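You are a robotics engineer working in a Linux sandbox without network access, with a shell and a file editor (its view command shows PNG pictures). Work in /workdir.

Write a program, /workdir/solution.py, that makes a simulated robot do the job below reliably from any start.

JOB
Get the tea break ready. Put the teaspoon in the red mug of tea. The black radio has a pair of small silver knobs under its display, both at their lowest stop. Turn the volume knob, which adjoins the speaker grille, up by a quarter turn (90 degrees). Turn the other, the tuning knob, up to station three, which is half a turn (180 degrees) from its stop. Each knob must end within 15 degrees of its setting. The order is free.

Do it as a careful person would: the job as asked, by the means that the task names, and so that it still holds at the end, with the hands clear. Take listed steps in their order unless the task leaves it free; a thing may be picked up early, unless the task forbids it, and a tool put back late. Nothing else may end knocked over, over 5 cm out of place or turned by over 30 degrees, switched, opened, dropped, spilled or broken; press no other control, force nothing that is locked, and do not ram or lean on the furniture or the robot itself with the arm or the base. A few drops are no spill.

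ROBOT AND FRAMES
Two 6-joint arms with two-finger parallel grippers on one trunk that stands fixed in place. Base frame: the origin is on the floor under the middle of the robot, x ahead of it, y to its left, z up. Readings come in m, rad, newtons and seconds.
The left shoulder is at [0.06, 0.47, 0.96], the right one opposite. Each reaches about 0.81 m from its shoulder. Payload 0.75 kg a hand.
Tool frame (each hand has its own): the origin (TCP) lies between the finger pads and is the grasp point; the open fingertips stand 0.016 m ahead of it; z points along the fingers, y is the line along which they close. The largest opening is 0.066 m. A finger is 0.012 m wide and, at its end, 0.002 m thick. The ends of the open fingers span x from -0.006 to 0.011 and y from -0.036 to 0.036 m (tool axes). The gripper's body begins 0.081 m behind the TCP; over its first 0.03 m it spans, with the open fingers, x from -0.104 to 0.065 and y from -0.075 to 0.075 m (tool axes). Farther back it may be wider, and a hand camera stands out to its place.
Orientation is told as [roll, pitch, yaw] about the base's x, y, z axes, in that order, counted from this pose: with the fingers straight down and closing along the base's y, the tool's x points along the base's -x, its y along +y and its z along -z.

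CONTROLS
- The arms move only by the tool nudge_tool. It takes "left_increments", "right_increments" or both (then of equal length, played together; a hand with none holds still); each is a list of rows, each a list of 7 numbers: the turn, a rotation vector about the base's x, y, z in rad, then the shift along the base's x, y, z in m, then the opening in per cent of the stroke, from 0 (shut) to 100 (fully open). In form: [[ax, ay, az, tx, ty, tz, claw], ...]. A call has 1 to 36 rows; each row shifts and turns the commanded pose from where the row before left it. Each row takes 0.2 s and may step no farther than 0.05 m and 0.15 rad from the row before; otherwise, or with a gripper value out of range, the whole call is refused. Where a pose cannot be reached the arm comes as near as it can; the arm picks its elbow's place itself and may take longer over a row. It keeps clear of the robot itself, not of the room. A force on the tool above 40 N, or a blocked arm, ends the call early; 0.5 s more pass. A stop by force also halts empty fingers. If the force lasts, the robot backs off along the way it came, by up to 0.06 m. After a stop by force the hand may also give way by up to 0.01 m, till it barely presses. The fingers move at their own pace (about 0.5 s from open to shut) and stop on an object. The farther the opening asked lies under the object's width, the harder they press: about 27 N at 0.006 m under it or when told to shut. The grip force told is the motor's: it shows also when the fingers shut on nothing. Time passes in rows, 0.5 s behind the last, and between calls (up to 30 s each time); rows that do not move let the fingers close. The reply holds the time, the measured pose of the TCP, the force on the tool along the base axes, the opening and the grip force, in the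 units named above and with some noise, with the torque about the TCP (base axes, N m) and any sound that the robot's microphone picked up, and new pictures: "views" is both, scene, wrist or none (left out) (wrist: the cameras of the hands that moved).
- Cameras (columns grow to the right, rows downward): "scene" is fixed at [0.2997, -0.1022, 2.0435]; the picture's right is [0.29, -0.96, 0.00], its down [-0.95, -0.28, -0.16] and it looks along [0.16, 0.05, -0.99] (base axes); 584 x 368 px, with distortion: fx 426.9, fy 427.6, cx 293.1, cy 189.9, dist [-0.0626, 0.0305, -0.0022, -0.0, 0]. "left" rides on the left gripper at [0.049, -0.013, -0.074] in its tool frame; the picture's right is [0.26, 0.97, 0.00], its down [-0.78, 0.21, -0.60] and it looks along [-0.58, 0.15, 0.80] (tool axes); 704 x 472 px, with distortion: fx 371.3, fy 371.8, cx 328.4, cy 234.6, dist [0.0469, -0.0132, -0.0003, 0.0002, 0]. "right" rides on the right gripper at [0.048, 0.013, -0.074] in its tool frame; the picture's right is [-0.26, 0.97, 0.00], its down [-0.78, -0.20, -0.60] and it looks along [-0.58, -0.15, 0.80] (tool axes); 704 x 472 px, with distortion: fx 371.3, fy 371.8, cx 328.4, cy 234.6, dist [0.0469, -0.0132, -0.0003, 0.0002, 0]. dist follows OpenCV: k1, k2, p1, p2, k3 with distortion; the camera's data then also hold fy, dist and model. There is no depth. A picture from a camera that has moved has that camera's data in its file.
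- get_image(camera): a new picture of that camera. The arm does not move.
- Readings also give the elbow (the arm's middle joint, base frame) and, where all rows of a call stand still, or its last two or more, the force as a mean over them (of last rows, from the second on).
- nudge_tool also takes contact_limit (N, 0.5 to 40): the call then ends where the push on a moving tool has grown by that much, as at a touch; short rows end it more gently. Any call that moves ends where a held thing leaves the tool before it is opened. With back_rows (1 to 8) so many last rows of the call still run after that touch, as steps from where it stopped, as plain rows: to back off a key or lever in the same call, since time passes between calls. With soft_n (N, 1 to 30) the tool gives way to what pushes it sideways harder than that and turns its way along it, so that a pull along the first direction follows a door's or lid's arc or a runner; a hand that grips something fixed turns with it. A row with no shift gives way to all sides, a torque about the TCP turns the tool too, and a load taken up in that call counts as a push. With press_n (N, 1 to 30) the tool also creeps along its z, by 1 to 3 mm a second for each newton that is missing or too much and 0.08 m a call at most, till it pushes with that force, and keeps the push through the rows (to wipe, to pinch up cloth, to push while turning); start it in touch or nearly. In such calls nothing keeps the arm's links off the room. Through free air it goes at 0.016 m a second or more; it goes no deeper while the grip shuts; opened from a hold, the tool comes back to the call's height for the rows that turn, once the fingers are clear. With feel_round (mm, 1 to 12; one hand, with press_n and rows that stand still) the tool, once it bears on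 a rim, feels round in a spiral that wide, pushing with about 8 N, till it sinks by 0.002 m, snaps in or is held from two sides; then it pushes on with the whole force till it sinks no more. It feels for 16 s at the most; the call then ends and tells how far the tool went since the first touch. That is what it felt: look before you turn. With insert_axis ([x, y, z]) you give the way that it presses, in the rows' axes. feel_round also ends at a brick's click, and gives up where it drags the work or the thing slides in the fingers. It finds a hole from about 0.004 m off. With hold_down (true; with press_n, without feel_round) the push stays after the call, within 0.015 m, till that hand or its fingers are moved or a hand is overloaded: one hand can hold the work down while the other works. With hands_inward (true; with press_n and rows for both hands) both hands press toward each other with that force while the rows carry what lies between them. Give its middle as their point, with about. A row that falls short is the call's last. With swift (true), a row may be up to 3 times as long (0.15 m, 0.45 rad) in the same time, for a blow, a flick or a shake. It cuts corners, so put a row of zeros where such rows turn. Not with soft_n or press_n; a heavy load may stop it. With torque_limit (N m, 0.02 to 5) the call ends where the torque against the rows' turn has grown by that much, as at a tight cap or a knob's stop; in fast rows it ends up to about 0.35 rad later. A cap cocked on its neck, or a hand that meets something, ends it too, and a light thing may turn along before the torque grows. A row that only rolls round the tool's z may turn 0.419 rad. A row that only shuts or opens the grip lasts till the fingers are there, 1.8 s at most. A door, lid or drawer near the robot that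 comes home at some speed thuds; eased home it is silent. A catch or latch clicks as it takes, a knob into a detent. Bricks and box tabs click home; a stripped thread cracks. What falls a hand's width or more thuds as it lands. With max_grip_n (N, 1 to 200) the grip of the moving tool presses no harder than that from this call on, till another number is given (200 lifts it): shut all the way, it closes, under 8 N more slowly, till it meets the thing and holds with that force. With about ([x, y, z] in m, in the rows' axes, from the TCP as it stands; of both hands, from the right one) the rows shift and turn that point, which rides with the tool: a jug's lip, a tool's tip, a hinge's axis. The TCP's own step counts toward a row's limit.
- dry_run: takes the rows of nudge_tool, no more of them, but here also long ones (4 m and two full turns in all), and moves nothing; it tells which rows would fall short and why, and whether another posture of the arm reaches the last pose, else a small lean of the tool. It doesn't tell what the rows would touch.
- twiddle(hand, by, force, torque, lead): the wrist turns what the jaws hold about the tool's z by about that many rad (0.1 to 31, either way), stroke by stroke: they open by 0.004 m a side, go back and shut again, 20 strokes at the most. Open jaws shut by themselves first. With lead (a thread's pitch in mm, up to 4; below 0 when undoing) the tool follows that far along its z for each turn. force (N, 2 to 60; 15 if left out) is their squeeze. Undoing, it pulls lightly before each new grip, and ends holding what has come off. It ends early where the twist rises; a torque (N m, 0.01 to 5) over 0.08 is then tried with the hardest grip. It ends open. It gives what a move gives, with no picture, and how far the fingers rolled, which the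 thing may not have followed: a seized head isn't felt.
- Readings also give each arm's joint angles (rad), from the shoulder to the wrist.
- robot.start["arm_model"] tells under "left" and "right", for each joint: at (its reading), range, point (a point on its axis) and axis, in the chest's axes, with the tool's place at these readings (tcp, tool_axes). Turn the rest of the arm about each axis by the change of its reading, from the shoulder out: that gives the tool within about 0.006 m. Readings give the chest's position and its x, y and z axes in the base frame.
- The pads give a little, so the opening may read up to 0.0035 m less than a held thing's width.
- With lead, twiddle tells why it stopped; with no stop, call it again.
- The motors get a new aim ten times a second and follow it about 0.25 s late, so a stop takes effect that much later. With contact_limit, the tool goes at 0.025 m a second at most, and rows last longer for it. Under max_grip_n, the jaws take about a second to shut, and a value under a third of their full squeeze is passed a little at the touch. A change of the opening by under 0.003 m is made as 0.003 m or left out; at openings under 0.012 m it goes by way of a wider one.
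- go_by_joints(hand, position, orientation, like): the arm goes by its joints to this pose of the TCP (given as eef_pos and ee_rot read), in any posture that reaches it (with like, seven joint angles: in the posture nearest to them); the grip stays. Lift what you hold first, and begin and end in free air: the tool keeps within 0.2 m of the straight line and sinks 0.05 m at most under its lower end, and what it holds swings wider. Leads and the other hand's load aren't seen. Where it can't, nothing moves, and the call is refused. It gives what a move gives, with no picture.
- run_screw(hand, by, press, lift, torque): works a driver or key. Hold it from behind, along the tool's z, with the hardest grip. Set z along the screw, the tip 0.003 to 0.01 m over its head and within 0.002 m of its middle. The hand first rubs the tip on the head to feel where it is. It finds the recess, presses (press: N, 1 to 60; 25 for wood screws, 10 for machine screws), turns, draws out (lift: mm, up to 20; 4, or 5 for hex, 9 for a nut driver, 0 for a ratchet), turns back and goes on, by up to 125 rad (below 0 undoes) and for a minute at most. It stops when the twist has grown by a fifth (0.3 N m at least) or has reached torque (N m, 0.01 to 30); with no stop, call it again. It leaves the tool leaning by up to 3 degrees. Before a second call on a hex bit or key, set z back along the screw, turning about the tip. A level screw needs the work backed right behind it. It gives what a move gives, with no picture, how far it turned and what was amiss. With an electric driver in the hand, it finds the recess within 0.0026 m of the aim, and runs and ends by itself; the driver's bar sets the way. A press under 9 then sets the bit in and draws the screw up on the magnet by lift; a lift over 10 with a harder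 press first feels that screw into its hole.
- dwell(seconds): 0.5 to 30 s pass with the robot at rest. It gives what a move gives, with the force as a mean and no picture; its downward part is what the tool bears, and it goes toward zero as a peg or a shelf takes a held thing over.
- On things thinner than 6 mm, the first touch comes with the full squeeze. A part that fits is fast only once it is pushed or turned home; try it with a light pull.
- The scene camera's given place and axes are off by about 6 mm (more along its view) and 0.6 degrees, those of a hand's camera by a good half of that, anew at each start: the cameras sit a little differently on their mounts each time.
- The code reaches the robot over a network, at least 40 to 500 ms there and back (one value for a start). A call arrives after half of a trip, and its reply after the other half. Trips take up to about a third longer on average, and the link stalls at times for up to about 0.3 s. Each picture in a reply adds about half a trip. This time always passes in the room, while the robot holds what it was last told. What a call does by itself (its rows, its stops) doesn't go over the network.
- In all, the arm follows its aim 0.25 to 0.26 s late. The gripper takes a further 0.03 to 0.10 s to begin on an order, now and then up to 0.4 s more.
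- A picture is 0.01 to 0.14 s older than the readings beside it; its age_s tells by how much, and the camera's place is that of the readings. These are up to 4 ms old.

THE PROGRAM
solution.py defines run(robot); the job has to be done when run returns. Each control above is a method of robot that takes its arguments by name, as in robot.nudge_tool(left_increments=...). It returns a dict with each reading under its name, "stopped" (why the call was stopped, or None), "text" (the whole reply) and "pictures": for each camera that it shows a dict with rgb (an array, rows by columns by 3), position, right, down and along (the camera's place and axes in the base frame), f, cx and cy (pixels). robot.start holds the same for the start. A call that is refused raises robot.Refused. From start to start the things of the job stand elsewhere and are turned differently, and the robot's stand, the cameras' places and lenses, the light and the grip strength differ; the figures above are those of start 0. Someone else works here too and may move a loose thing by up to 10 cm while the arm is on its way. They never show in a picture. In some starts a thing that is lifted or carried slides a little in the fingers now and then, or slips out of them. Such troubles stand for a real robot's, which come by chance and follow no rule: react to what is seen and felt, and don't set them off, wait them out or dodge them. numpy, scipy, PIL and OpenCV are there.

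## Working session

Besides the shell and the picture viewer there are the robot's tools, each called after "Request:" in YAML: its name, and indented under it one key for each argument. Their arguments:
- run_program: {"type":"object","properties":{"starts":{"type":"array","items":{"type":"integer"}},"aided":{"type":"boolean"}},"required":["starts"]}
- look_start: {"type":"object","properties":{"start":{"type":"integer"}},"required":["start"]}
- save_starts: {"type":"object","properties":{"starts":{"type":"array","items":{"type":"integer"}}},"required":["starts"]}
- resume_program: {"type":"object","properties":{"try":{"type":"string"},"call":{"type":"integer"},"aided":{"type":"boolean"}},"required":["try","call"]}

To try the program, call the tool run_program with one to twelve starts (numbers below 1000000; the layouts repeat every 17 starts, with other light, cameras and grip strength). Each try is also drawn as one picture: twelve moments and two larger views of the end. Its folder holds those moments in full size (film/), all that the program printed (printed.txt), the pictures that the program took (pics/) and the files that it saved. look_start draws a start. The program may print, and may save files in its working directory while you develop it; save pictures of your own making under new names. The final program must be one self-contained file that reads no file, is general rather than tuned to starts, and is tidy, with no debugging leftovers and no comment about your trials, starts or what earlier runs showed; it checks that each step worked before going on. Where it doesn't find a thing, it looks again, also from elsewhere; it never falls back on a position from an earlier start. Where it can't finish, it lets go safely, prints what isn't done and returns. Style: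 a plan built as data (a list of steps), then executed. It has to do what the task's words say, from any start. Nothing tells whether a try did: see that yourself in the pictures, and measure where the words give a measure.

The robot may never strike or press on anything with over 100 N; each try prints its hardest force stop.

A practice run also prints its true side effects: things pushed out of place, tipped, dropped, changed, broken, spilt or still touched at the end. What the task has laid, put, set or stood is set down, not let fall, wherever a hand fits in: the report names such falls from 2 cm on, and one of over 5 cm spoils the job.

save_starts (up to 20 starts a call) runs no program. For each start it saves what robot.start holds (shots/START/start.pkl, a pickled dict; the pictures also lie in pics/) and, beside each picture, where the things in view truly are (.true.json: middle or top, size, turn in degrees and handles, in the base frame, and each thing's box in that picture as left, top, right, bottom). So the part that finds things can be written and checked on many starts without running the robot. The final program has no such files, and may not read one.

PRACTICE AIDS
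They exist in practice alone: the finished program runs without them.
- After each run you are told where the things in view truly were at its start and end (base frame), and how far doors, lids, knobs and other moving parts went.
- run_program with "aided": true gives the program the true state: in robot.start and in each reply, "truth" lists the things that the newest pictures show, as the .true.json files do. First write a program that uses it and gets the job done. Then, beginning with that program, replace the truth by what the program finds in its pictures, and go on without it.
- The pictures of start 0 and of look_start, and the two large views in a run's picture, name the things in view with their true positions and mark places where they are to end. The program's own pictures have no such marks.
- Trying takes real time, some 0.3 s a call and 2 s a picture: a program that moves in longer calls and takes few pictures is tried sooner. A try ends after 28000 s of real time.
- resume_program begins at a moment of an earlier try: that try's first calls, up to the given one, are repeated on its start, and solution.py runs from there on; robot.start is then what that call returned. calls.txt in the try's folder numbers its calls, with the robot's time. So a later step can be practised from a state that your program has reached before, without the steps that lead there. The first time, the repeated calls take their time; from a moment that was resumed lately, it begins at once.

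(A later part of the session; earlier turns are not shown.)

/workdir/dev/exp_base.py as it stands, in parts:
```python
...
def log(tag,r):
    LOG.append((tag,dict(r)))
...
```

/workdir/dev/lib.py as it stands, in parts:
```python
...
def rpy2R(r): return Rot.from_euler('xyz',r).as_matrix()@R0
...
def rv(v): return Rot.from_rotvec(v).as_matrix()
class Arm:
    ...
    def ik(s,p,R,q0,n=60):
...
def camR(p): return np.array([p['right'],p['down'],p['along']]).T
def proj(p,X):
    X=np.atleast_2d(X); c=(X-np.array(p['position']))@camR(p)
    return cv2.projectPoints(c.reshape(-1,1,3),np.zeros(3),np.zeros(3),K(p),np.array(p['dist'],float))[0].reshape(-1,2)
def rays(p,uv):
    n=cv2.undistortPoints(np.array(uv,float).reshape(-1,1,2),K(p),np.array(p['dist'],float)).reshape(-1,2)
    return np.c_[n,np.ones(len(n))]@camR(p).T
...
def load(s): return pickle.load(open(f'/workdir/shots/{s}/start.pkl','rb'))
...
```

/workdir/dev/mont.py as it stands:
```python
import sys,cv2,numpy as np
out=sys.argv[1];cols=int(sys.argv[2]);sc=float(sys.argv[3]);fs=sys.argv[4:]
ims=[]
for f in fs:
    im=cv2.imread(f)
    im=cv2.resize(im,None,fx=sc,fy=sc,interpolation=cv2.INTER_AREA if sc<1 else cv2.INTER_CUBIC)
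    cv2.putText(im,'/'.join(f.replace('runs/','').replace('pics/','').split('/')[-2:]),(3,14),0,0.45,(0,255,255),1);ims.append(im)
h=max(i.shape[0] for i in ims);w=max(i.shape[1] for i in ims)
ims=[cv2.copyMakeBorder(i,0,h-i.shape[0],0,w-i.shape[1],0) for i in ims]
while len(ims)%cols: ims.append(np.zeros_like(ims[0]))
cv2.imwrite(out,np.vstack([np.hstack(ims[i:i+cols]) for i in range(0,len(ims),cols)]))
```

Request:
run_program:
  starts: [0,6]
  aided: true

```text
start 0: the program crashed; ended at 42 s after 32 calls; force stops 0; side effects: none; picture: runs/006_start0/film.png
truly, at the start (base frame, m): teaspoon middle [0.545, 0.14, 0.917], turned 120.0 degrees; red mug middle [0.368, 0.077, 0.958], turned 111.0 degrees; site radio volume knob middle [0.771, -0.202, 0.966], turned to 0.0 degrees (shut 0.0, open 270.0); site radio tuning knob middle [0.771, -0.249, 0.966], turned to 0.0 degrees (shut 0.0, open 270.0); blue mug middle [0.438, 0.586, 0.958], turned -130.0 degrees; lid middle [0.51, -0.15, 0.998], turned -90.0 degrees; yellow mug middle [0.456, 0.303, 0.958], turned -70.0 degrees; biscuit tin middle [0.51, -0.15, 0.952], turned -90.0 degrees; milk mug middle [0.59, 0.581, 0.965], turned -90.0 degrees; bread slice middle [0.41, -0.39, 0.917]; kettle switch middle [0.633, 0.513, 0.948], turned to 0.0 degrees (shut 0.0, open 14.0); kettle lid middle [0.731, 0.565, 1.125], turned to -0.0 degrees (shut 0.0, open 82.0)
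truly, at the end (base frame, m): teaspoon middle [0.545, 0.14, 0.917], turned 120.0 degrees; red mug middle [0.368, 0.077, 0.958], turned 111.0 degrees; site radio volume knob middle [0.771, -0.202, 0.966], turned to 0.0 degrees (shut 0.0, open 270.0); site radio tuning knob middle [0.771, -0.249, 0.966], turned to 0.0 degrees (shut 0.0, open 270.0); site radio middle [0.822, -0.15, 1.006], turned -90.0 degrees; yellow mug middle [0.456, 0.303, 0.958], turned -70.0 degrees; blue dish cloth middle [0.61, 0.27, 0.913], its own corners [[0.55, 0.331, 0.911], [0.549, 0.326, 0.913], [0.552, 0.326, 0.914], [0.556, 0.33, 0.916]], 26% lying open; site radio cord middle [0.873, -0.348, 0.95]; lid middle [0.51, -0.15, 0.998], turned -90.0 degrees; biscuit tin middle [0.51, -0.15, 0.952], turned -90.0 degrees; site radio plug middle [0.918, -0.37, 1.06], turned -90.0 degrees; toaster lever middle [0.691, -0.5, 1.036], slid to -0.0 (shut 0.0, open 0.076); toaster middle [0.722, -0.5, 1.005], turned -90.0 degrees; fan heater middle [0.79, 0.17, 1.036], turned -90.0 degrees; fan heater heat dial middle [0.79, 0.105, 1.144], turned to 0.0 degrees (shut 0.0, open 120.0); toaster browning dial middle [0.582, -0.53, 0.948], turned to 100.0 degrees (shut 0.0, open 250.0)
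truly, parts that move: site radio volume knob turns from 0 (shut) to 270 (open) degrees: 0 at the start, 0 to 0 on the way, 0 at the end; site radio tuning knob turns from 0 (shut) to 270 (open) degrees: 0 at the start, 0 to 0 on the way, 0 at the end; kettle switch turns from 0 (shut) to 14 (open) degrees: 0 at the start, 0 to 0 on the way, 0 at the end; kettle lid turns from 0 (shut) to 82 (open) degrees: -0 at the start, -0 to -0 on the way, -0 at the end; toaster lever slides from 0 (shut) to 76 (open) mm: -0 at the start, -0 to -0 on the way, -0 at the end; toaster browning dial turns from 0 (shut) to 250 (open) degrees: 100 at the start, 100 to 100 on the way, 100 at the end; fan heater heat dial turns from 0 (shut) to 120 (open) degrees: 0 at the start, 0 to 0 on the way, 0 at the end
Traceback (most recent call last):
  File "solution.py", line 101, in run
    h.goq(q0+rng.uniform(-1,1,6)*np.array([0.035,0.055,0.055,0.05,0.05,0.05]),tag='rnd',n=int(rng.integers(1,4)),still=int(rng.integers(0,3)))
    ~~~~~^^^^^^^^^^^^^^^^^^^^^^^^^^^^^^^^^^^^^^^^^^^^^^^^^^^^^^^^^^^^^^^^^^^^^^^^^^^^^^^^^^^^^^^^^^^^^^^^^^^^^^^^^^^^^^^^^^^^^^^^^^^^^^^^^^^^^
  File "solution.py", line 82, in goq
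    return s.rows(rows+[[0]*6+[s.claw]]*still,tag,**kw)
           ~~~~~~^^^^^^^^^^^^^^^^^^^^^^^^^^^^^^^^^^^^^^
  File "solution.py", line 46, in rows
    r=getattr(s.robot,'nudge_tool')(**{s.n+'_increments':[list(map(float,x)) for x in rows]},**kw)
Refused: row 1 steps farther than a row can; nothing moved

start 6: the program crashed; ended at 51 s after 36 calls; force stops 0; side effects: none; picture: runs/006_start6/film.png
truly, at the start (base frame, m): teaspoon middle [0.417, 0.113, 0.917], turned -24.0 degrees; red mug middle [0.506, -0.028, 0.958], turned -13.0 degrees; site radio volume knob middle [0.721, -0.252, 0.966], turned to 0.0 degrees (shut 0.0, open 270.0); site radio tuning knob middle [0.721, -0.299, 0.966], turned to 0.0 degrees (shut 0.0, open 270.0); lid middle [0.46, -0.2, 0.998], turned -90.0 degrees; blue mug middle [0.388, 0.536, 0.958], turned -130.0 degrees; biscuit tin middle [0.46, -0.2, 0.952], turned -90.0 degrees; yellow mug middle [0.406, 0.252, 0.958], turned -70.0 degrees; milk mug middle [0.54, 0.531, 0.965], turned -90.0 degrees; bread slice middle [0.36, -0.44, 0.917]; kettle switch middle [0.584, 0.462, 0.948], turned to 0.0 degrees (shut 0.0, open 14.0); kettle lid middle [0.681, 0.514, 1.125], turned to -0.0 degrees (shut 0.0, open 82.0); kettle middle [0.68, 0.486, 1.024], turned -90.0 degrees
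truly, at the end (base frame, m): teaspoon middle [0.417, 0.113, 0.917], turned -24.0 degrees; red mug middle [0.506, -0.028, 0.958], turned -13.0 degrees; site radio volume knob middle [0.721, -0.252, 0.966], turned to 0.0 degrees (shut 0.0, open 270.0); site radio tuning knob middle [0.721, -0.299, 0.966], turned to 0.0 degrees (shut 0.0, open 270.0); site radio middle [0.772, -0.2, 1.006], turned -90.0 degrees; blue dish cloth middle [0.56, 0.22, 0.913], its own corners [[0.5, 0.281, 0.911], [0.499, 0.276, 0.913], [0.502, 0.275, 0.914], [0.506, 0.28, 0.916]], 26% lying open; yellow mug middle [0.406, 0.252, 0.958], turned -70.0 degrees; lid middle [0.46, -0.2, 0.998], turned -90.0 degrees; fan heater middle [0.74, 0.12, 1.036], turned -90.0 degrees; biscuit tin middle [0.46, -0.2, 0.952], turned -90.0 degrees; fan heater heat dial middle [0.74, 0.055, 1.144], turned to 0.0 degrees (shut 0.0, open 120.0); site radio cord middle [0.823, -0.399, 0.95]; site radio plug middle [0.868, -0.42, 1.06], turned -90.0 degrees; fan heater plug middle [0.868, -0.045, 1.06], turned -90.0 degrees; toaster lever middle [0.641, -0.55, 1.036], slid to -0.0 (shut 0.0, open 0.076); toaster middle [0.672, -0.55, 1.005], turned -90.0 degrees
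truly, parts that move: site radio volume knob turns from 0 (shut) to 270 (open) degrees: 0 at the start, 0 to 0 on the way, 0 at the end; site radio tuning knob turns from 0 (shut) to 270 (open) degrees: 0 at the start, 0 to 0 on the way, 0 at the end; kettle switch turns from 0 (shut) to 14 (open) degrees: 0 at the start, 0 to 0 on the way, 0 at the end; kettle lid turns from 0 (shut) to 82 (open) degrees: -0 at the start, -0 to -0 on the way, -0 at the end; toaster lever slides from 0 (shut) to 76 (open) mm: -0 at the start, -0 to -0 on the way, -0 at the end; toaster browning dial turns from 0 (shut) to 250 (open) degrees: 100 at the start, 100 to 100 on the way, 100 at the end; fan heater heat dial turns from 0 (shut) to 120 (open) degrees: 0 at the start, 0 to 0 on the way, 0 at the end
Traceback (most recent call last):
  File "solution.py", line 101, in run
    h.goq(q0+rng.uniform(-1,1,6)*np.array([0.035,0.055,0.055,0.05,0.05,0.05]),tag='rnd',n=int(rng.integers(1,4)),still=int(rng.integers(0,3)))
    ~~~~~^^^^^^^^^^^^^^^^^^^^^^^^^^^^^^^^^^^^^^^^^^^^^^^^^^^^^^^^^^^^^^^^^^^^^^^^^^^^^^^^^^^^^^^^^^^^^^^^^^^^^^^^^^^^^^^^^^^^^^^^^^^^^^^^^^^^^
  File "solution.py", line 82, in goq
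    return s.rows(rows+[[0]*6+[s.claw]]*still,tag,**kw)
           ~~~~~~^^^^^^^^^^^^^^^^^^^^^^^^^^^^^^^^^^^^^^
  File "solution.py", line 46, in rows
    r=getattr(s.robot,'nudge_tool')(**{s.n+'_increments':[list(map(float,x)) for x in rows]},**kw)
Refused: row 1 steps farther than a row can; nothing moved
```

```bash
cd /workdir; cat > dev/e3.py <<'EOF'
from lib import *
import glob,sys
np.set_printoptions(precision=1,suppress=True,linewidth=200)
for f in sys.argv[1:]:
  L=pickle.load(open(f,'rb'))
  for hand in ['right','left']:
    a=Arm(L[0][1],hand);E=[];D=[];prev=None;W=[]
    for t,r in L[1:]:
        if r.get('hand')!=hand: continue
        qm=a.ik(np.array(r[hand+'_eef_pos']),rpy2R(r[hand+'_ee_rot']),np.array(r[hand+'_joint angles'])[a.idx])[0]
        if t=='rnd': E.append(qm-r['cmd'][2]);D.append(qm-prev)
        if t=='wait': W.append((qm-r['cmd'][2])*1000)
        prev=qm
    E=np.array(E)*1000;D=np.array(D)*1000
    print(f,hand,qm.round(2))
    for j in range(6):
        up=E[D[:,j]>4,j];dn=E[D[:,j]<-4,j];st=E[abs(D[:,j])<=4,j]
        print(j,'up %.1f+-%.1f (%d)  down %.1f+-%.1f (%d)'%(up.mean(),up.std(),len(up),dn.mean(),dn.std(),len(dn)),'stuck',np.sort(st).round(0))
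    print('wait',E[-1],W)
EOF
cd dev; python3 e3.py ../runs/00[67]*/log.pkl
```

```text
../runs/006_start0/log.pkl right [ 0.5  0.6  1.1 -0.7  0.5  1.1]
0 up -8.8+-1.9 (13)  down -4.6+-0.9 (9) stuck [-10. -10.  -7.  -4.  -2.]
1 up -18.5+-4.0 (8)  down 23.3+-2.9 (3) stuck [-17. -14. -13. -11.  -7.  -5.   1.   2.   4.   5.   5.   8.  11.  18.  22.  25.]
2 up 26.9+-7.2 (11)  down 38.8+-7.9 (13) stuck [18. 29. 45.]
3 up 8.1+-6.7 (11)  down 9.9+-6.5 (12) stuck [-0. 17. 23. 26.]
4 up -23.6+-3.7 (10)  down -17.5+-5.4 (12) stuck [-26. -24. -20. -19. -15.]
5 up -6.0+-6.3 (13)  down -10.7+-7.2 (10) stuck [-18. -18.  -8.  -7.]
wait [ -2.8 -13.7  40.   13.6 -16.1  -7.1] []
../runs/006_start0/log.pkl left [ 0.5  0.6  0.7  0.1  1.6 -0.3]Traceback (most recent call last):
  File "/workdir/dev/e3.py", line 17, in <module>
    up=E[D[:,j]>4,j];dn=E[D[:,j]<-4,j];st=E[abs(D[:,j])<=4,j]
         ~^^^^^
IndexError: too many indices for array: array is 1-dimensional, but 2 were indexed
```

```bash
cd /workdir; cat > dev/e4.py <<'EOF'
from lib import *
import glob,sys
np.set_printoptions(precision=1,suppress=True,linewidth=200)
f=sys.argv[1];hand=sys.argv[2]
L=pickle.load(open(f,'rb'))
a=Arm(L[0][1],hand);prev=np.zeros(6);pc=np.zeros(6);t0=0
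for t,r in L[1:]:
    if r.get('hand')!=hand: continue
    qm=a.ik(np.array(r[hand+'_eef_pos']),rpy2R(r[hand+'_ee_rot']),np.array(r[hand+'_joint angles'])[a.idx])[0]
    fm=lambda v:' '.join('%4.0f'%x for x in v*1000)
    print('%4s %.1f'%(t,r['time']-t0),'dcmd',fm(r['cmd'][2]-pc),'| moved',fm(qm-prev),'| e',fm(qm-r['cmd'][2]),'|',fm(np.array(r[hand+'_eef_pos'])-r['cmd'][0]),[k[:30] for k in r if 'reach' in k] or '',r['stopped'] or '')
    prev=qm;pc=r['cmd'][2];t0=r['time']
EOF
cd dev; python3 e4.py ../runs/006_start0/log.pkl right
```

```text
 far 3.0 dcmd  551   43 1314 -251 1112  646 | moved  547   69 1314 -232 1110  636 | e   -4   25   -0   19   -2  -10 |    4    4  -13  
 mid 2.5 dcmd  -58  552 -256 -470 -561  386 | moved  -61  506 -206 -479 -582  386 | e   -6  -21   49   10  -23  -11 |   -5   -4   -7  
 rnd 6.1 dcmd   10  -25  -50  -48   31   41 | moved    6    0  -51  -42   28   42 | e  -10    5   49   16  -27  -11 |   -1   -3  -24  
 rnd 1.0 dcmd    6   30   98   80  -81   -6 | moved    6    6   76   63  -75    5 | e  -11  -19   27   -1  -21   -0 |   -1   -6    3  
 rnd 1.1 dcmd    0  -40   -8  -27   30  -43 | moved    1    0   -7   -0   34  -66 | e  -10   22   28   26  -17  -23 |    1   -2  -27  
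 rnd 1.5 dcmd  -42   54  -24    7    8   57 | moved  -38   21  -18   -6   -0   64 | e   -6  -12   34   12  -26  -17 |   -3   -1   -5  
 rnd 1.4 dcmd   39   -2    5  -23  -25  -28 | moved   36    3   -5  -28   -7  -13 | e   -8   -7   24    7   -8   -2 |   -1   -5   -6  
 rnd 0.8 dcmd  -26  -18   22   55   22  -15 | moved  -23   -0   11   61   10  -29 | e   -5   11   13   14  -21  -16 |    1    0  -12  
 rnd 0.7 dcmd   20  -16  -55   -4  -13    5 | moved   14   -2  -34   -1   -9    3 | e  -11   25   34   17  -17  -18 |    2   -4  -32  
 rnd 1.0 dcmd   17   49  -17   -1  -17  -29 | moved   21    9  -17  -13  -16  -14 | e   -7  -15   34    5  -15   -3 |   -2   -4   -4  
 rnd 1.2 dcmd  -27    1   -1  -82   35  -14 | moved  -25   -1    6  -74   19  -13 | e   -5  -17   41   14  -31   -2 |   -4   -1   -5  
 rnd 0.9 dcmd    9  -55   49   15   54   17 | moved    6  -19   41    1   59   16 | e   -8   19   34   -0  -26   -2 |    1   -2  -26  
 rnd 1.4 dcmd    3   69  -25   76  -44    6 | moved    1   24   -9   73  -39   10 | e  -10  -25   50   -3  -21    2 |   -4   -8   -3  
 rnd 1.2 dcmd   26    2    2  -20   -0   10 | moved   29    8   -3  -20    1   13 | e   -7  -20   45   -2  -20    4 |   -4   -5   -5  
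 rnd 1.5 dcmd  -41  -24   28   17  -38   20 | moved  -37   -0    9   21  -36    8 | e   -4    4   27    1  -18   -8 |   -1   -1  -13  
 rnd 1.4 dcmd   39  -79   17    5   84  -58 | moved   34  -58   13   14   78  -55 | e   -9   25   23   11  -24   -5 |    3   -1  -25  
 rnd 1.1 dcmd   -5   89  -42  -75  -16   77 | moved   -0   42  -21  -79  -11   73 | e   -4  -22   44    6  -19   -9 |   -5   -3   -3  
 rnd 1.2 dcmd  -25  -42   50  -19   -7  -31 | moved  -25   -1   25   -6   -3  -35 | e   -4   18   20   20  -15  -13 |   -0    0  -21  
 rnd 1.4 dcmd   13  -47  -19   47   20  -55 | moved    8  -39   -5   44   14  -53 | e   -9   26   34   16  -21  -11 |    1   -2  -32  
 rnd 0.8 dcmd  -46   36  -36   45  -37   19 | moved  -41   -3  -23   32  -39   28 | e   -4  -13   46    3  -23   -3 |   -4   -2  -10  
 rnd 1.6 dcmd   57  -13  -34  -68    2   30 | moved   53    1  -40  -55    5   17 | e   -9    1   40   16  -21  -15 |   -0   -3  -18  
 rnd 1.2 dcmd  -23    7   32   53    4   40 | moved  -18    1   18   45    1   45 | e   -4   -5   26    9  -24  -10 |   -1   -0   -6  
 rnd 1.2 dcmd   -1   34   48  -67  -22   -5 | moved   -3   20   49  -64  -25   -3 | e   -7  -19   27   12  -27   -8 |   -2   -2    3  
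 rnd 1.0 dcmd   19  -20   -2  -14   -4  -83 | moved   13    1   -0   -3    3  -96 | e  -13    2   29   23  -19  -21 |    0   -5  -14  
 rnd 1.2 dcmd  -38   32   13   12   50   -2 | moved  -32   14    8    6   47    1 | e   -6  -16   24   17  -22  -18 |   -2   -1    1  
 rnd 1.3 dcmd   11  -24    4   65  -56   21 | moved   12    1   -2   56  -40   28 | e   -5    8   18    8   -7  -11 |   -1   -3  -14  
 rnd 1.2 dcmd   32    2  -70   22    1   -9 | moved   29   -1  -42   29  -11  -10 | e   -8    5   46   15  -19  -12 |   -2   -4  -23  
 rnd 1.2 dcmd   -5   17   68   -7   43   68 | moved    1    1   54  -22   35   80 | e   -2  -11   33   -0  -27    0 |   -3    0   -4  
 rnd 1.1 dcmd  -47    0  -27  -76  -35    5 | moved  -48   -2  -20  -62  -25   -2 | e   -3  -14   40   14  -16   -7 |   -5   -1   -8  
```

```bash
cd /workdir
cd dev; python3 - <<'EOF'
from lib import *
L=pickle.load(open('../runs/004_start0/log.pkl','rb'))
ims=[]
for t,r in L:
    if t in('fing','claw50','claw12','claw0'):
        im=r['pictures']['right']['rgb'][100:260,170:490,::-1]
        im=cv2.resize((255*(im/255.)**0.55).astype(np.uint8),None,fx=2.5,fy=2.5,interpolation=cv2.INTER_CUBIC)
        p=r['pictures']['right'];w=r['right_grip_width'];R=rpy2R(r['right_ee_rot']);tc=np.array(r['right_eef_pos'])
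        print(t,w,(p['position']-tc)@R,(R.T@camR(p)).T.round(4).tolist())
        for sy in(-1,1):
            for x,z,c in[(-0.006,0.016,(0,0,255)),(0.006,0.016,(0,255,0)),(0,0,(255,0,0))]:
                u=proj(p,tc+R@[x,sy*w/2,z])[0];cv2.circle(im,tuple(((u-[170,100]+.5)*2.5).astype(int)),3,c,-1)
        ims.append(im)
cv2.imwrite('../v/a.png',np.vstack([np.hstack(ims[:2]),np.hstack(ims[2:])]))
EOF
```

```text
fing 0.066 [ 0.04680984  0.01215737 -0.07347522] [[-0.2583, 0.966, 0.0018], [-0.7751, -0.2063, -0.5971], [-0.5766, -0.1555, 0.8021]]
claw50 0.033 [ 0.04680984  0.01215737 -0.07347522] [[-0.2585, 0.966, 0.0018], [-0.7752, -0.2064, -0.597], [-0.5765, -0.1557, 0.8021]]
claw12 0.008 [ 0.04683383  0.01245768 -0.07350162] [[-0.2585, 0.966, 0.0015], [-0.7749, -0.2064, -0.5974], [-0.5767, -0.1556, 0.802]]
claw0 0.0 [ 0.04693176  0.0125578  -0.07348198] [[-0.2586, 0.966, 0.0013], [-0.7746, -0.2065, -0.5979], [-0.5772, -0.1555, 0.8017]]
```

View /workdir/v/a.png

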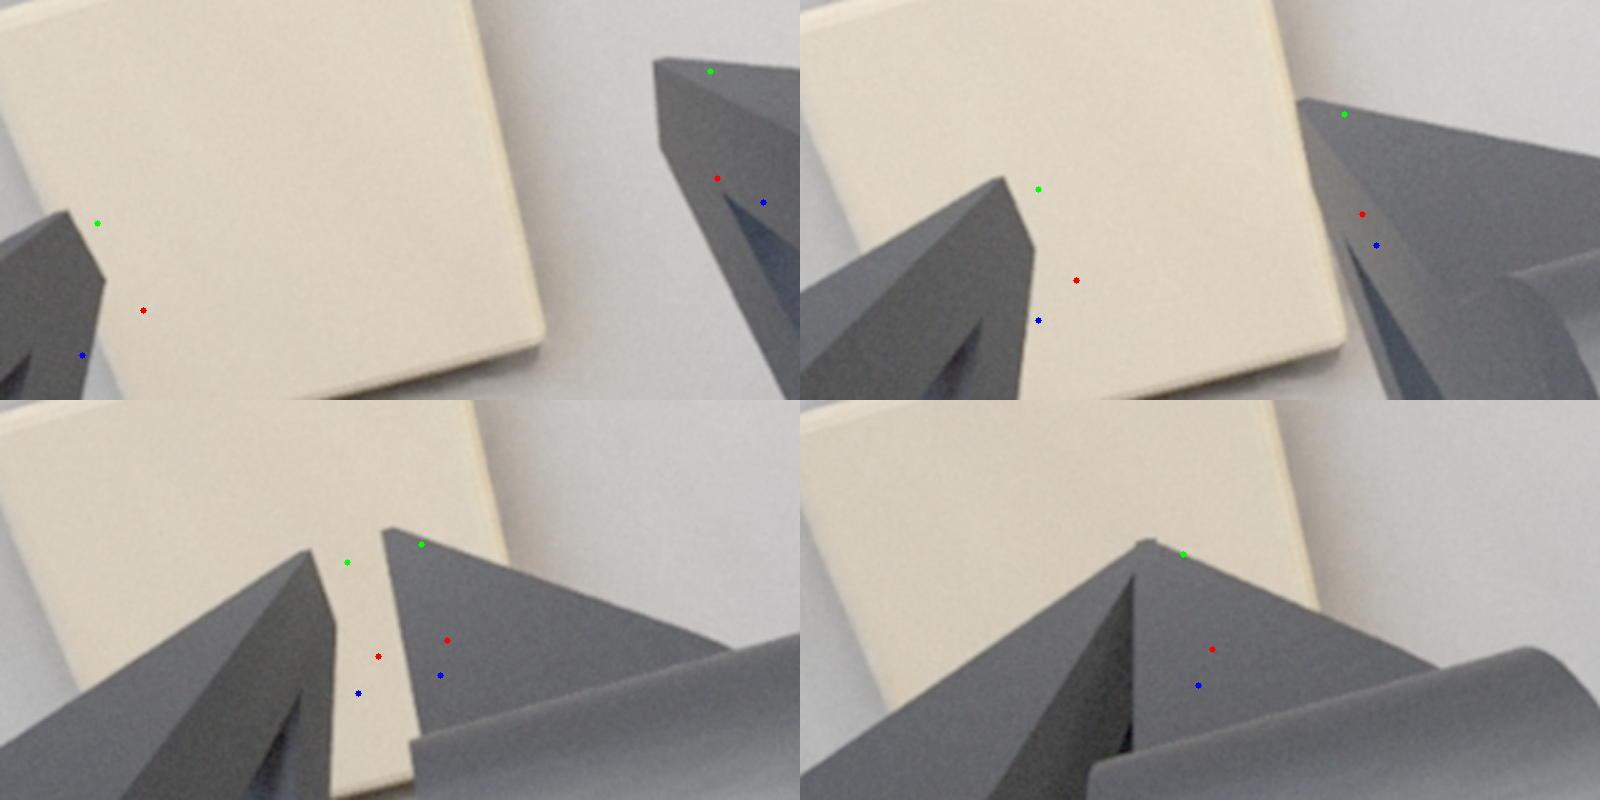

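```bash
cd /workdir/dev; cat > e5.py <<'EOF'
from lib import *
from scipy.optimize import least_squares
from scipy.ndimage import map_coordinates as mc, gaussian_filter as gf
np.set_printoptions(precision=2,suppress=True,linewidth=200)
def toolcam(r,h):
    p=dict(r['pictures'][h]);R=rpy2R(r[h+'_ee_rot']);tc=np.array(r[h+'_eef_pos'])
    p['position']=(p['position']-tc)@R
    for k in('right','down','along'):p[k]=p[k]@R
    return p
def segs(v,w):
    x1,x2,y1,ax,ay,cx,cy,th=v/1000;out=[]
    for s in(-1,1):
        V1=np.array([x1,y1+w/2,.016]);Vo=V1+[0,th,0];V2=np.array([x2,y1+w/2,.016])
        for a,b,f in[(Vo,Vo+[ax,ay,-.025],1),(V2,V1,1),(V2+[cx,cy,-.025],V2,1)]:
            out.append((a*[1,s,1],b*[1,s,1],s))
    return out
def measure(p,v,d,w,rng):
    g=gf(p['rgb'].astype(float).mean(2),0.7);q=dict(p,position=p['position']+d/1000);M=[]
    for k,(a,b,s) in enumerate(segs(v,w)):
        t=np.linspace(.15,.85,12 if k%3!=1 else 5);uv=proj(q,a+t[:,None]*(b-a));e=uv[-1]-uv[0];e/=np.linalg.norm(e);n=s*np.array([e[1],-e[0]])
        o=np.arange(-rng,rng+.01,.25)
        for u in uv:
            if not(12<u[0]<690 and 12<u[1]<460):continue
            pr=mc(g,(u+o[:,None]*n)[:,::-1].T,order=1);gr=gf(np.gradient(pr),2);i=gr.argmax()
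            if gr[i]>2 and 0<i<len(o)-1:M.append((k,u+o[i]*n))
    return M
def resid(p,v,d,w,M):
    q=dict(p,position=p['position']+d/1000);S=segs(v,w);r=[]
    pts=rays(q,[m[1] for m in M])
    for (k,_),ry in zip(M,pts):
        a,b,s=S[k];n=np.cross(a-q['position'],b-q['position']);r.append(371*n@ry/np.linalg.norm(n)/np.linalg.norm(ry))
    return np.array(r)
L=pickle.load(open('../runs/004_start0/log.pkl','rb'))
V=[(toolcam(r,'right'),r['right_grip_width']) for t,r in L if t in('fing','claw75','claw50')]
v=np.array([5,-5,0,8,14,-12,0,1.5]);d=np.array([-2,4.,0])
for rng in(14,10,6,3,3):
    Ms=[measure(p,v,d,w,rng) for p,w in V]
    f=lambda x:np.concatenate([resid(p,x[:8],x[8:],w,M) for (p,w),M in zip(V,Ms)]+[[(x[0]+x[1])*3,(x[7]-1.5)]])
    s=least_squares(f,np.r_[v,d],loss='soft_l1',f_scale=.5);v,d=s.x[:8],s.x[8:];print(v,d,np.median(abs(s.fun)),len(s.fun))
D=[]
for st in range(17):
    r=load(st);o=[]
    for h in('left','right'):
        p=toolcam(r,h);w=r[h+'_grip_width'];g=gf(p['rgb'].astype(float).mean(2),1.5)
        best=None
        P=np.array([a+t*(b-a) for a,b,s in segs(v,w) for t in np.linspace(.1,.9,8)]);u0=proj(p,P).reshape(6,8,2);e=u0[:,-1]-u0[:,0];e/=np.linalg.norm(e,axis=1)[:,None];n=np.repeat(np.c_[e[:,1],-e[:,0]]*np.array([-1]*3+[1]*3)[:,None],8,0)
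        G=np.array(np.meshgrid(*[np.arange(-8,8.1,1)]*3)).reshape(3,-1).T
        u=proj(p,(P[None]-G[:,None]/1000).reshape(-1,3)).reshape(len(G),-1,2)
        sc=np.tanh((mc(g,(u+3*n)[...,::-1].transpose(2,0,1),order=1)-mc(g,(u-3*n)[...,::-1].transpose(2,0,1),order=1))/25).mean(1)
        dd=G[sc.argmax()]*1.
        for rng in(5,3):
            M=measure(p,v,dd,w,rng);s=least_squares(lambda x:resid(p,v,x,w,M),dd,loss='soft_l1',f_scale=.5);dd=s.x
        D.append(dd);o+=[p['position']*1000,dd,round(np.median(abs(s.fun)),2),len(M)]
    print(st,*o)
D=np.array(D);print(D[::2].mean(0),D[1::2].mean(0),D.std(0))
EOF
python3 e5.py
```

```text
[ 4.89 -4.89 -0.23  4.46 12.04 -9.8   2.76  2.2 ] [-1.8   4.55 -3.84] 0.16026006503501566 175
[ 4.87 -4.87 -0.21  4.5  11.89 -9.6   2.68  2.29] [-1.76  4.56 -3.94] 0.17834505890553531 176
[ 4.85 -4.85 -0.21  4.46 11.97 -9.7   2.69  2.29] [-1.77  4.56 -3.98] 0.19653337894980774 176
[ 4.88 -4.88 -0.17  4.47 11.9  -9.73  2.73  2.28] [-1.71  4.58 -4.09] 0.18061534900872409 174
[ 4.85 -4.85 -0.18  4.52 11.76 -9.77  2.74  2.36] [-1.72  4.58 -4.06] 0.16871667144977623 174
0 [ 49.84 -12.36 -73.18] [-7.4  -1.53 -2.27] 0.48 56 [ 46.54  12.41 -73.07] [-1.43  4.36 -4.55] 0.22 58
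1 [ 47.99 -11.56 -73.38] [-3.9   0.15  3.81] 0.23 47 [ 49.24  11.55 -72.88] [-8.06  2.56 -0.14] 0.19 40
2 [ 47.76 -12.8  -73.07] [-3.85  0.38  3.2 ] 0.24 52 [ 50.23  12.53 -73.11] [-6.64 -1.66  2.51] 0.26 57
3 [ 47.67 -13.3  -73.16] [ 0.22  3.73 -4.97] 0.12 37 [ 49.49  13.44 -73.33] [-4.27  2.47  2.01] 0.18 58
4 [ 49.64 -11.96 -73.38] [-2.17 -0.26  0.43] 0.21 58 [ 47.56  12.09 -72.95] [-2.76  0.6  -3.11] 0.05 58
5 [ 49.26 -12.78 -73.3 ] [-8.23 -1.58  0.85] 0.26 58 [ 47.34  13.06 -73.  ] [-1.53  2.91  2.78] 0.21 58
6 [ 48.49 -13.4  -73.46] [-0.85 -1.78 -1.83] 0.23 57 [ 48.91  14.09 -73.26] [-6.74 -3.14 -1.78] 0.19 58
7 [ 49.57 -12.15 -73.18] [-5.27  0.79  0.51] 0.24 57 [ 46.87  12.24 -72.93] [-6.4   3.26  1.63] 0.16 48
8 [ 49.27 -12.3  -73.15] [-3.05 -3.84 -3.48] 0.41 55 [ 46.97  12.39 -73.05] [-4.53  2.79  4.13] 0.18 54
9 [ 49.14 -13.56 -73.59] [-3.66  0.72  3.69] 0.46 58 [ 48.07  13.69 -73.36] [-9.28 -2.95  7.71] 0.37 56
10 [ 49.63 -13.4  -73.06] [-2.87  5.65 -1.03] 0.12 42 [ 47.02  13.54 -73.58] [-0.65  2.53 -1.36] 0.21 58
11 [ 49.02 -12.11 -72.88] [-3.08  0.87  2.09] 0.64 58 [ 47.69  11.53 -73.37] [-4.5  -0.7  -3.45] 0.1 56
12 [ 47.91 -12.25 -73.39] [ 3.47 -1.08 -4.79] 0.57 58 [ 49.14  11.78 -73.34] [-2.17  0.42 -0.61] 0.17 54
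13 [ 49.56 -11.7  -73.26] [-10.46   1.55   2.61] 0.2 58 [ 47.47  11.34 -73.02] [-1.9   1.31 -2.56] 0.2 55
14 [ 50.01 -13.4  -72.95] [-6.94 -3.16 -6.52] 0.18 52 [ 46.97  13.13 -73.43] [ 1.06  1.3  -1.33] 0.28 58
15 [ 48.04 -11.96 -73.29] [ 1.37 -1.39 -2.83] 0.45 52 [ 49.06  11.44 -72.86] [-5.63 -0.74 -0.05] 0.25 58
16 [ 47.44 -12.89 -73.26] [-8.53  0.85  5.9 ] 0.22 58 [ 49.87  12.49 -73.14] [-7.75 -0.46 -1.07] 0.12 55
[-3.84  0.   -0.27] [-4.31  0.88  0.04] [3.26 2.25 3.25]
```

```bash
cd /workdir
cd dev; cat > e6.py <<'EOF'
from lib import *
from scipy.optimize import least_squares
L=dict(pickle.load(open('../runs/002_start0/log.pkl','rb')))
d=np.array([-1.72+4.05,4.58,-4.06])/1000
out=[]
for tag,uv in[('far',[(386.5,120),(344.5,139)]),('near',[(448,67),(343,133.5)])]:
    r=L[tag];p=dict(r['pictures']['right']);R=rpy2R(r['right_ee_rot']);tc=np.array(r['right_eef_pos'])
    p['position']=p['position']+R@d
    X=np.array([[.763,-.202,.966],[.763,-.249,.966]])
    def cam(x):
        Q=rv(x[:3]);q=dict(p);q['position']=tc+x[3:]+Q@(p['position']-tc)
        for k in('right','down','along'):q[k]=Q@p[k]
        return q
    s=least_squares(lambda x:np.r_[(proj(cam(x),X)-uv).ravel(),x[:3]/0.05,x[3:]/0.005],np.zeros(6));print(np.degrees(s.x[:3]),s.x[3:]*1000)
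    q=cam(s.x)
    yy,zz=np.meshgrid(np.arange(0.0,-.3,-.00025),np.arange(1.08,.9,-.00025))
    m=proj(q,np.c_[np.full(yy.size,.779),yy.ravel(),zz.ravel()]).reshape(*yy.shape,2).astype(np.float32)
    im=cv2.remap((255*(p['rgb'][...,::-1]/255.)**.6).astype(np.uint8),m[...,0],m[...,1],cv2.INTER_LINEAR)
    for y in np.arange(0,-.3,-.02):cv2.putText(im,'%.0f'%(y*1000),(int(-y/.00025),12),0,.4,(0,255,255));cv2.line(im,(int(-y/.00025),0),(int(-y/.00025),20),(0,255,255))
    for z in np.arange(1.06,.9,-.02):cv2.putText(im,'%.0f'%(z*1000),(0,int((1.08-z)/.00025)),0,.4,(0,255,255));cv2.line(im,(0,int((1.08-z)/.00025)),(50,int((1.08-z)/.00025)),(0,255,255))
    out.append(im)
cv2.imwrite('../v/a.png',np.vstack(out))
EOF
python3 e6.py
```

```text
[ 0.67980979  3.88802246 -0.98307935] [-0.09966871  0.06126327 -2.53428791]
[ 0.91852903  1.83715926 -7.7583216 ] [  1.88225651 -15.28257931  -5.35177068]
```

View /workdir/v/a.png

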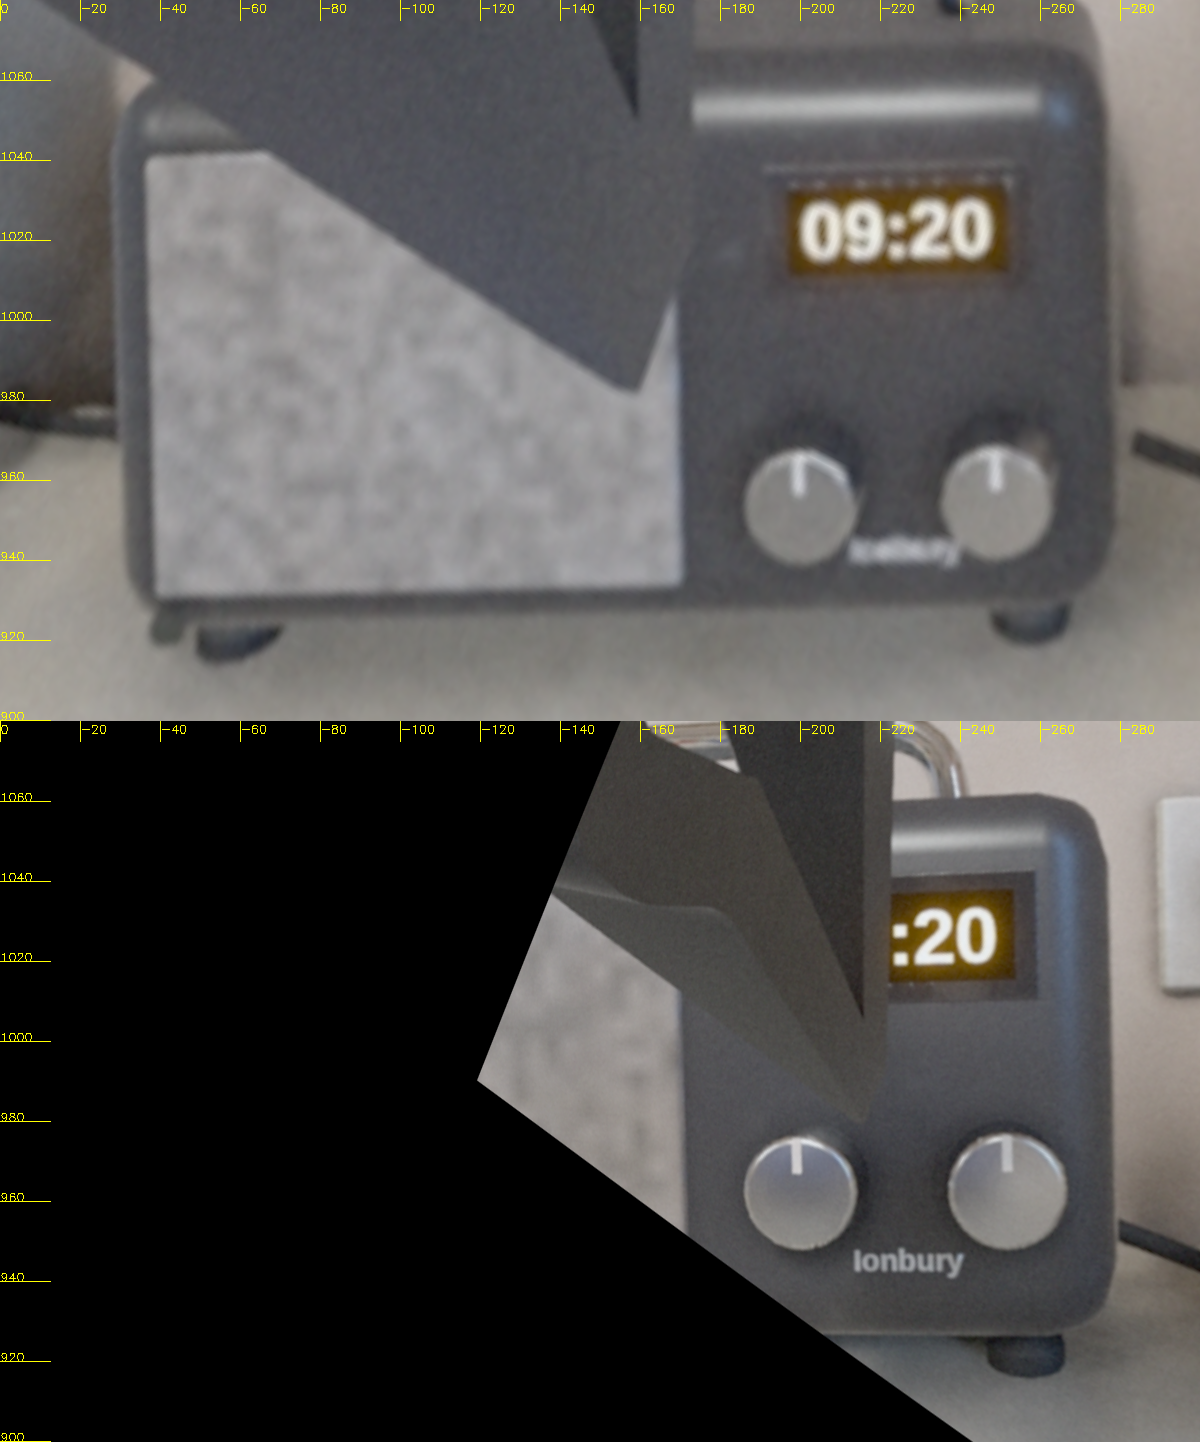

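Request:
save_starts:
  starts: [17,18,19,20,21,22,23,24,25,26,27,28,29,30,31,32,33,34,35,36]

```text
shots/17: start.pkl, pics/000_scene.true.json, pics/000_right.true.json, pics/000_left.true.json
shots/18: start.pkl, pics/000_scene.true.json, pics/000_right.true.json, pics/000_left.true.json
shots/19: start.pkl, pics/000_scene.true.json, pics/000_right.true.json, pics/000_left.true.json
shots/20: start.pkl, pics/000_scene.true.json, pics/000_right.true.json, pics/000_left.true.json
shots/21: start.pkl, pics/000_scene.true.json, pics/000_right.true.json, pics/000_left.true.json
shots/22: start.pkl, pics/000_scene.true.json, pics/000_right.true.json, pics/000_left.true.json
shots/23: start.pkl, pics/000_scene.true.json, pics/000_right.true.json, pics/000_left.true.json
shots/24: start.pkl, pics/000_scene.true.json, pics/000_right.true.json, pics/000_left.true.json
shots/25: start.pkl, pics/000_scene.true.json, pics/000_right.true.json, pics/000_left.true.json
shots/26: start.pkl, pics/000_scene.true.json, pics/000_right.true.json, pics/000_left.true.json
shots/27: start.pkl, pics/000_scene.true.json, pics/000_right.true.json, pics/000_left.true.json
shots/28: start.pkl, pics/000_scene.true.json, pics/000_right.true.json, pics/000_left.true.json
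shots/29: start.pkl, pics/000_scene.true.json, pics/000_right.true.json, pics/000_left.true.json
shots/30: start.pkl, pics/000_scene.true.json, pics/000_right.true.json, pics/000_left.true.json
shots/31: start.pkl, pics/000_scene.true.json, pics/000_right.true.json, pics/000_left.true.json
shots/32: start.pkl, pics/000_scene.true.json, pics/000_right.true.json, pics/000_left.true.json
shots/33: start.pkl, pics/000_scene.true.json, pics/000_right.true.json, pics/000_left.true.json
shots/34: start.pkl, pics/000_scene.true.json, pics/000_right.true.json, pics/000_left.true.json
shots/35: start.pkl, pics/000_scene.true.json, pics/000_right.true.json, pics/000_left.true.json
shots/36: start.pkl, pics/000_scene.true.json, pics/000_right.true.json, pics/000_left.true.json
```

Request:
save_starts:
  starts: [37,38,39,40,41,42,43,44,45,46,47,48,49,50,51,52,53,54,55,56]

```text
shots/37: start.pkl, pics/000_scene.true.json, pics/000_right.true.json, pics/000_left.true.json
shots/38: start.pkl, pics/000_scene.true.json, pics/000_right.true.json, pics/000_left.true.json
shots/39: start.pkl, pics/000_scene.true.json, pics/000_right.true.json, pics/000_left.true.json
shots/40: start.pkl, pics/000_scene.true.json, pics/000_right.true.json, pics/000_left.true.json
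shots/41: start.pkl, pics/000_scene.true.json, pics/000_right.true.json, pics/000_left.true.json
shots/42: start.pkl, pics/000_scene.true.json, pics/000_right.true.json, pics/000_left.true.json
shots/43: start.pkl, pics/000_scene.true.json, pics/000_right.true.json, pics/000_left.true.json
shots/44: start.pkl, pics/000_scene.true.json, pics/000_right.true.json, pics/000_left.true.json
shots/45: start.pkl, pics/000_scene.true.json, pics/000_right.true.json, pics/000_left.true.json
shots/46: start.pkl, pics/000_scene.true.json, pics/000_right.true.json, pics/000_left.true.json
shots/47: start.pkl, pics/000_scene.true.json, pics/000_right.true.json, pics/000_left.true.json
shots/48: start.pkl, pics/000_scene.true.json, pics/000_right.true.json, pics/000_left.true.json
shots/49: start.pkl, pics/000_scene.true.json, pics/000_right.true.json, pics/000_left.true.json
shots/50: start.pkl, pics/000_scene.true.json, pics/000_right.true.json, pics/000_left.true.json
shots/51: start.pkl, pics/000_scene.true.json, pics/000_right.true.json, pics/000_left.true.json
shots/52: start.pkl, pics/000_scene.true.json, pics/000_right.true.json, pics/000_left.true.json
shots/53: start.pkl, pics/000_scene.true.json, pics/000_right.true.json, pics/000_left.true.json
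shots/54: start.pkl, pics/000_scene.true.json, pics/000_right.true.json, pics/000_left.true.json
shots/55: start.pkl, pics/000_scene.true.json, pics/000_right.true.json, pics/000_left.true.json
shots/56: start.pkl, pics/000_scene.true.json, pics/000_right.true.json, pics/000_left.true.json
```

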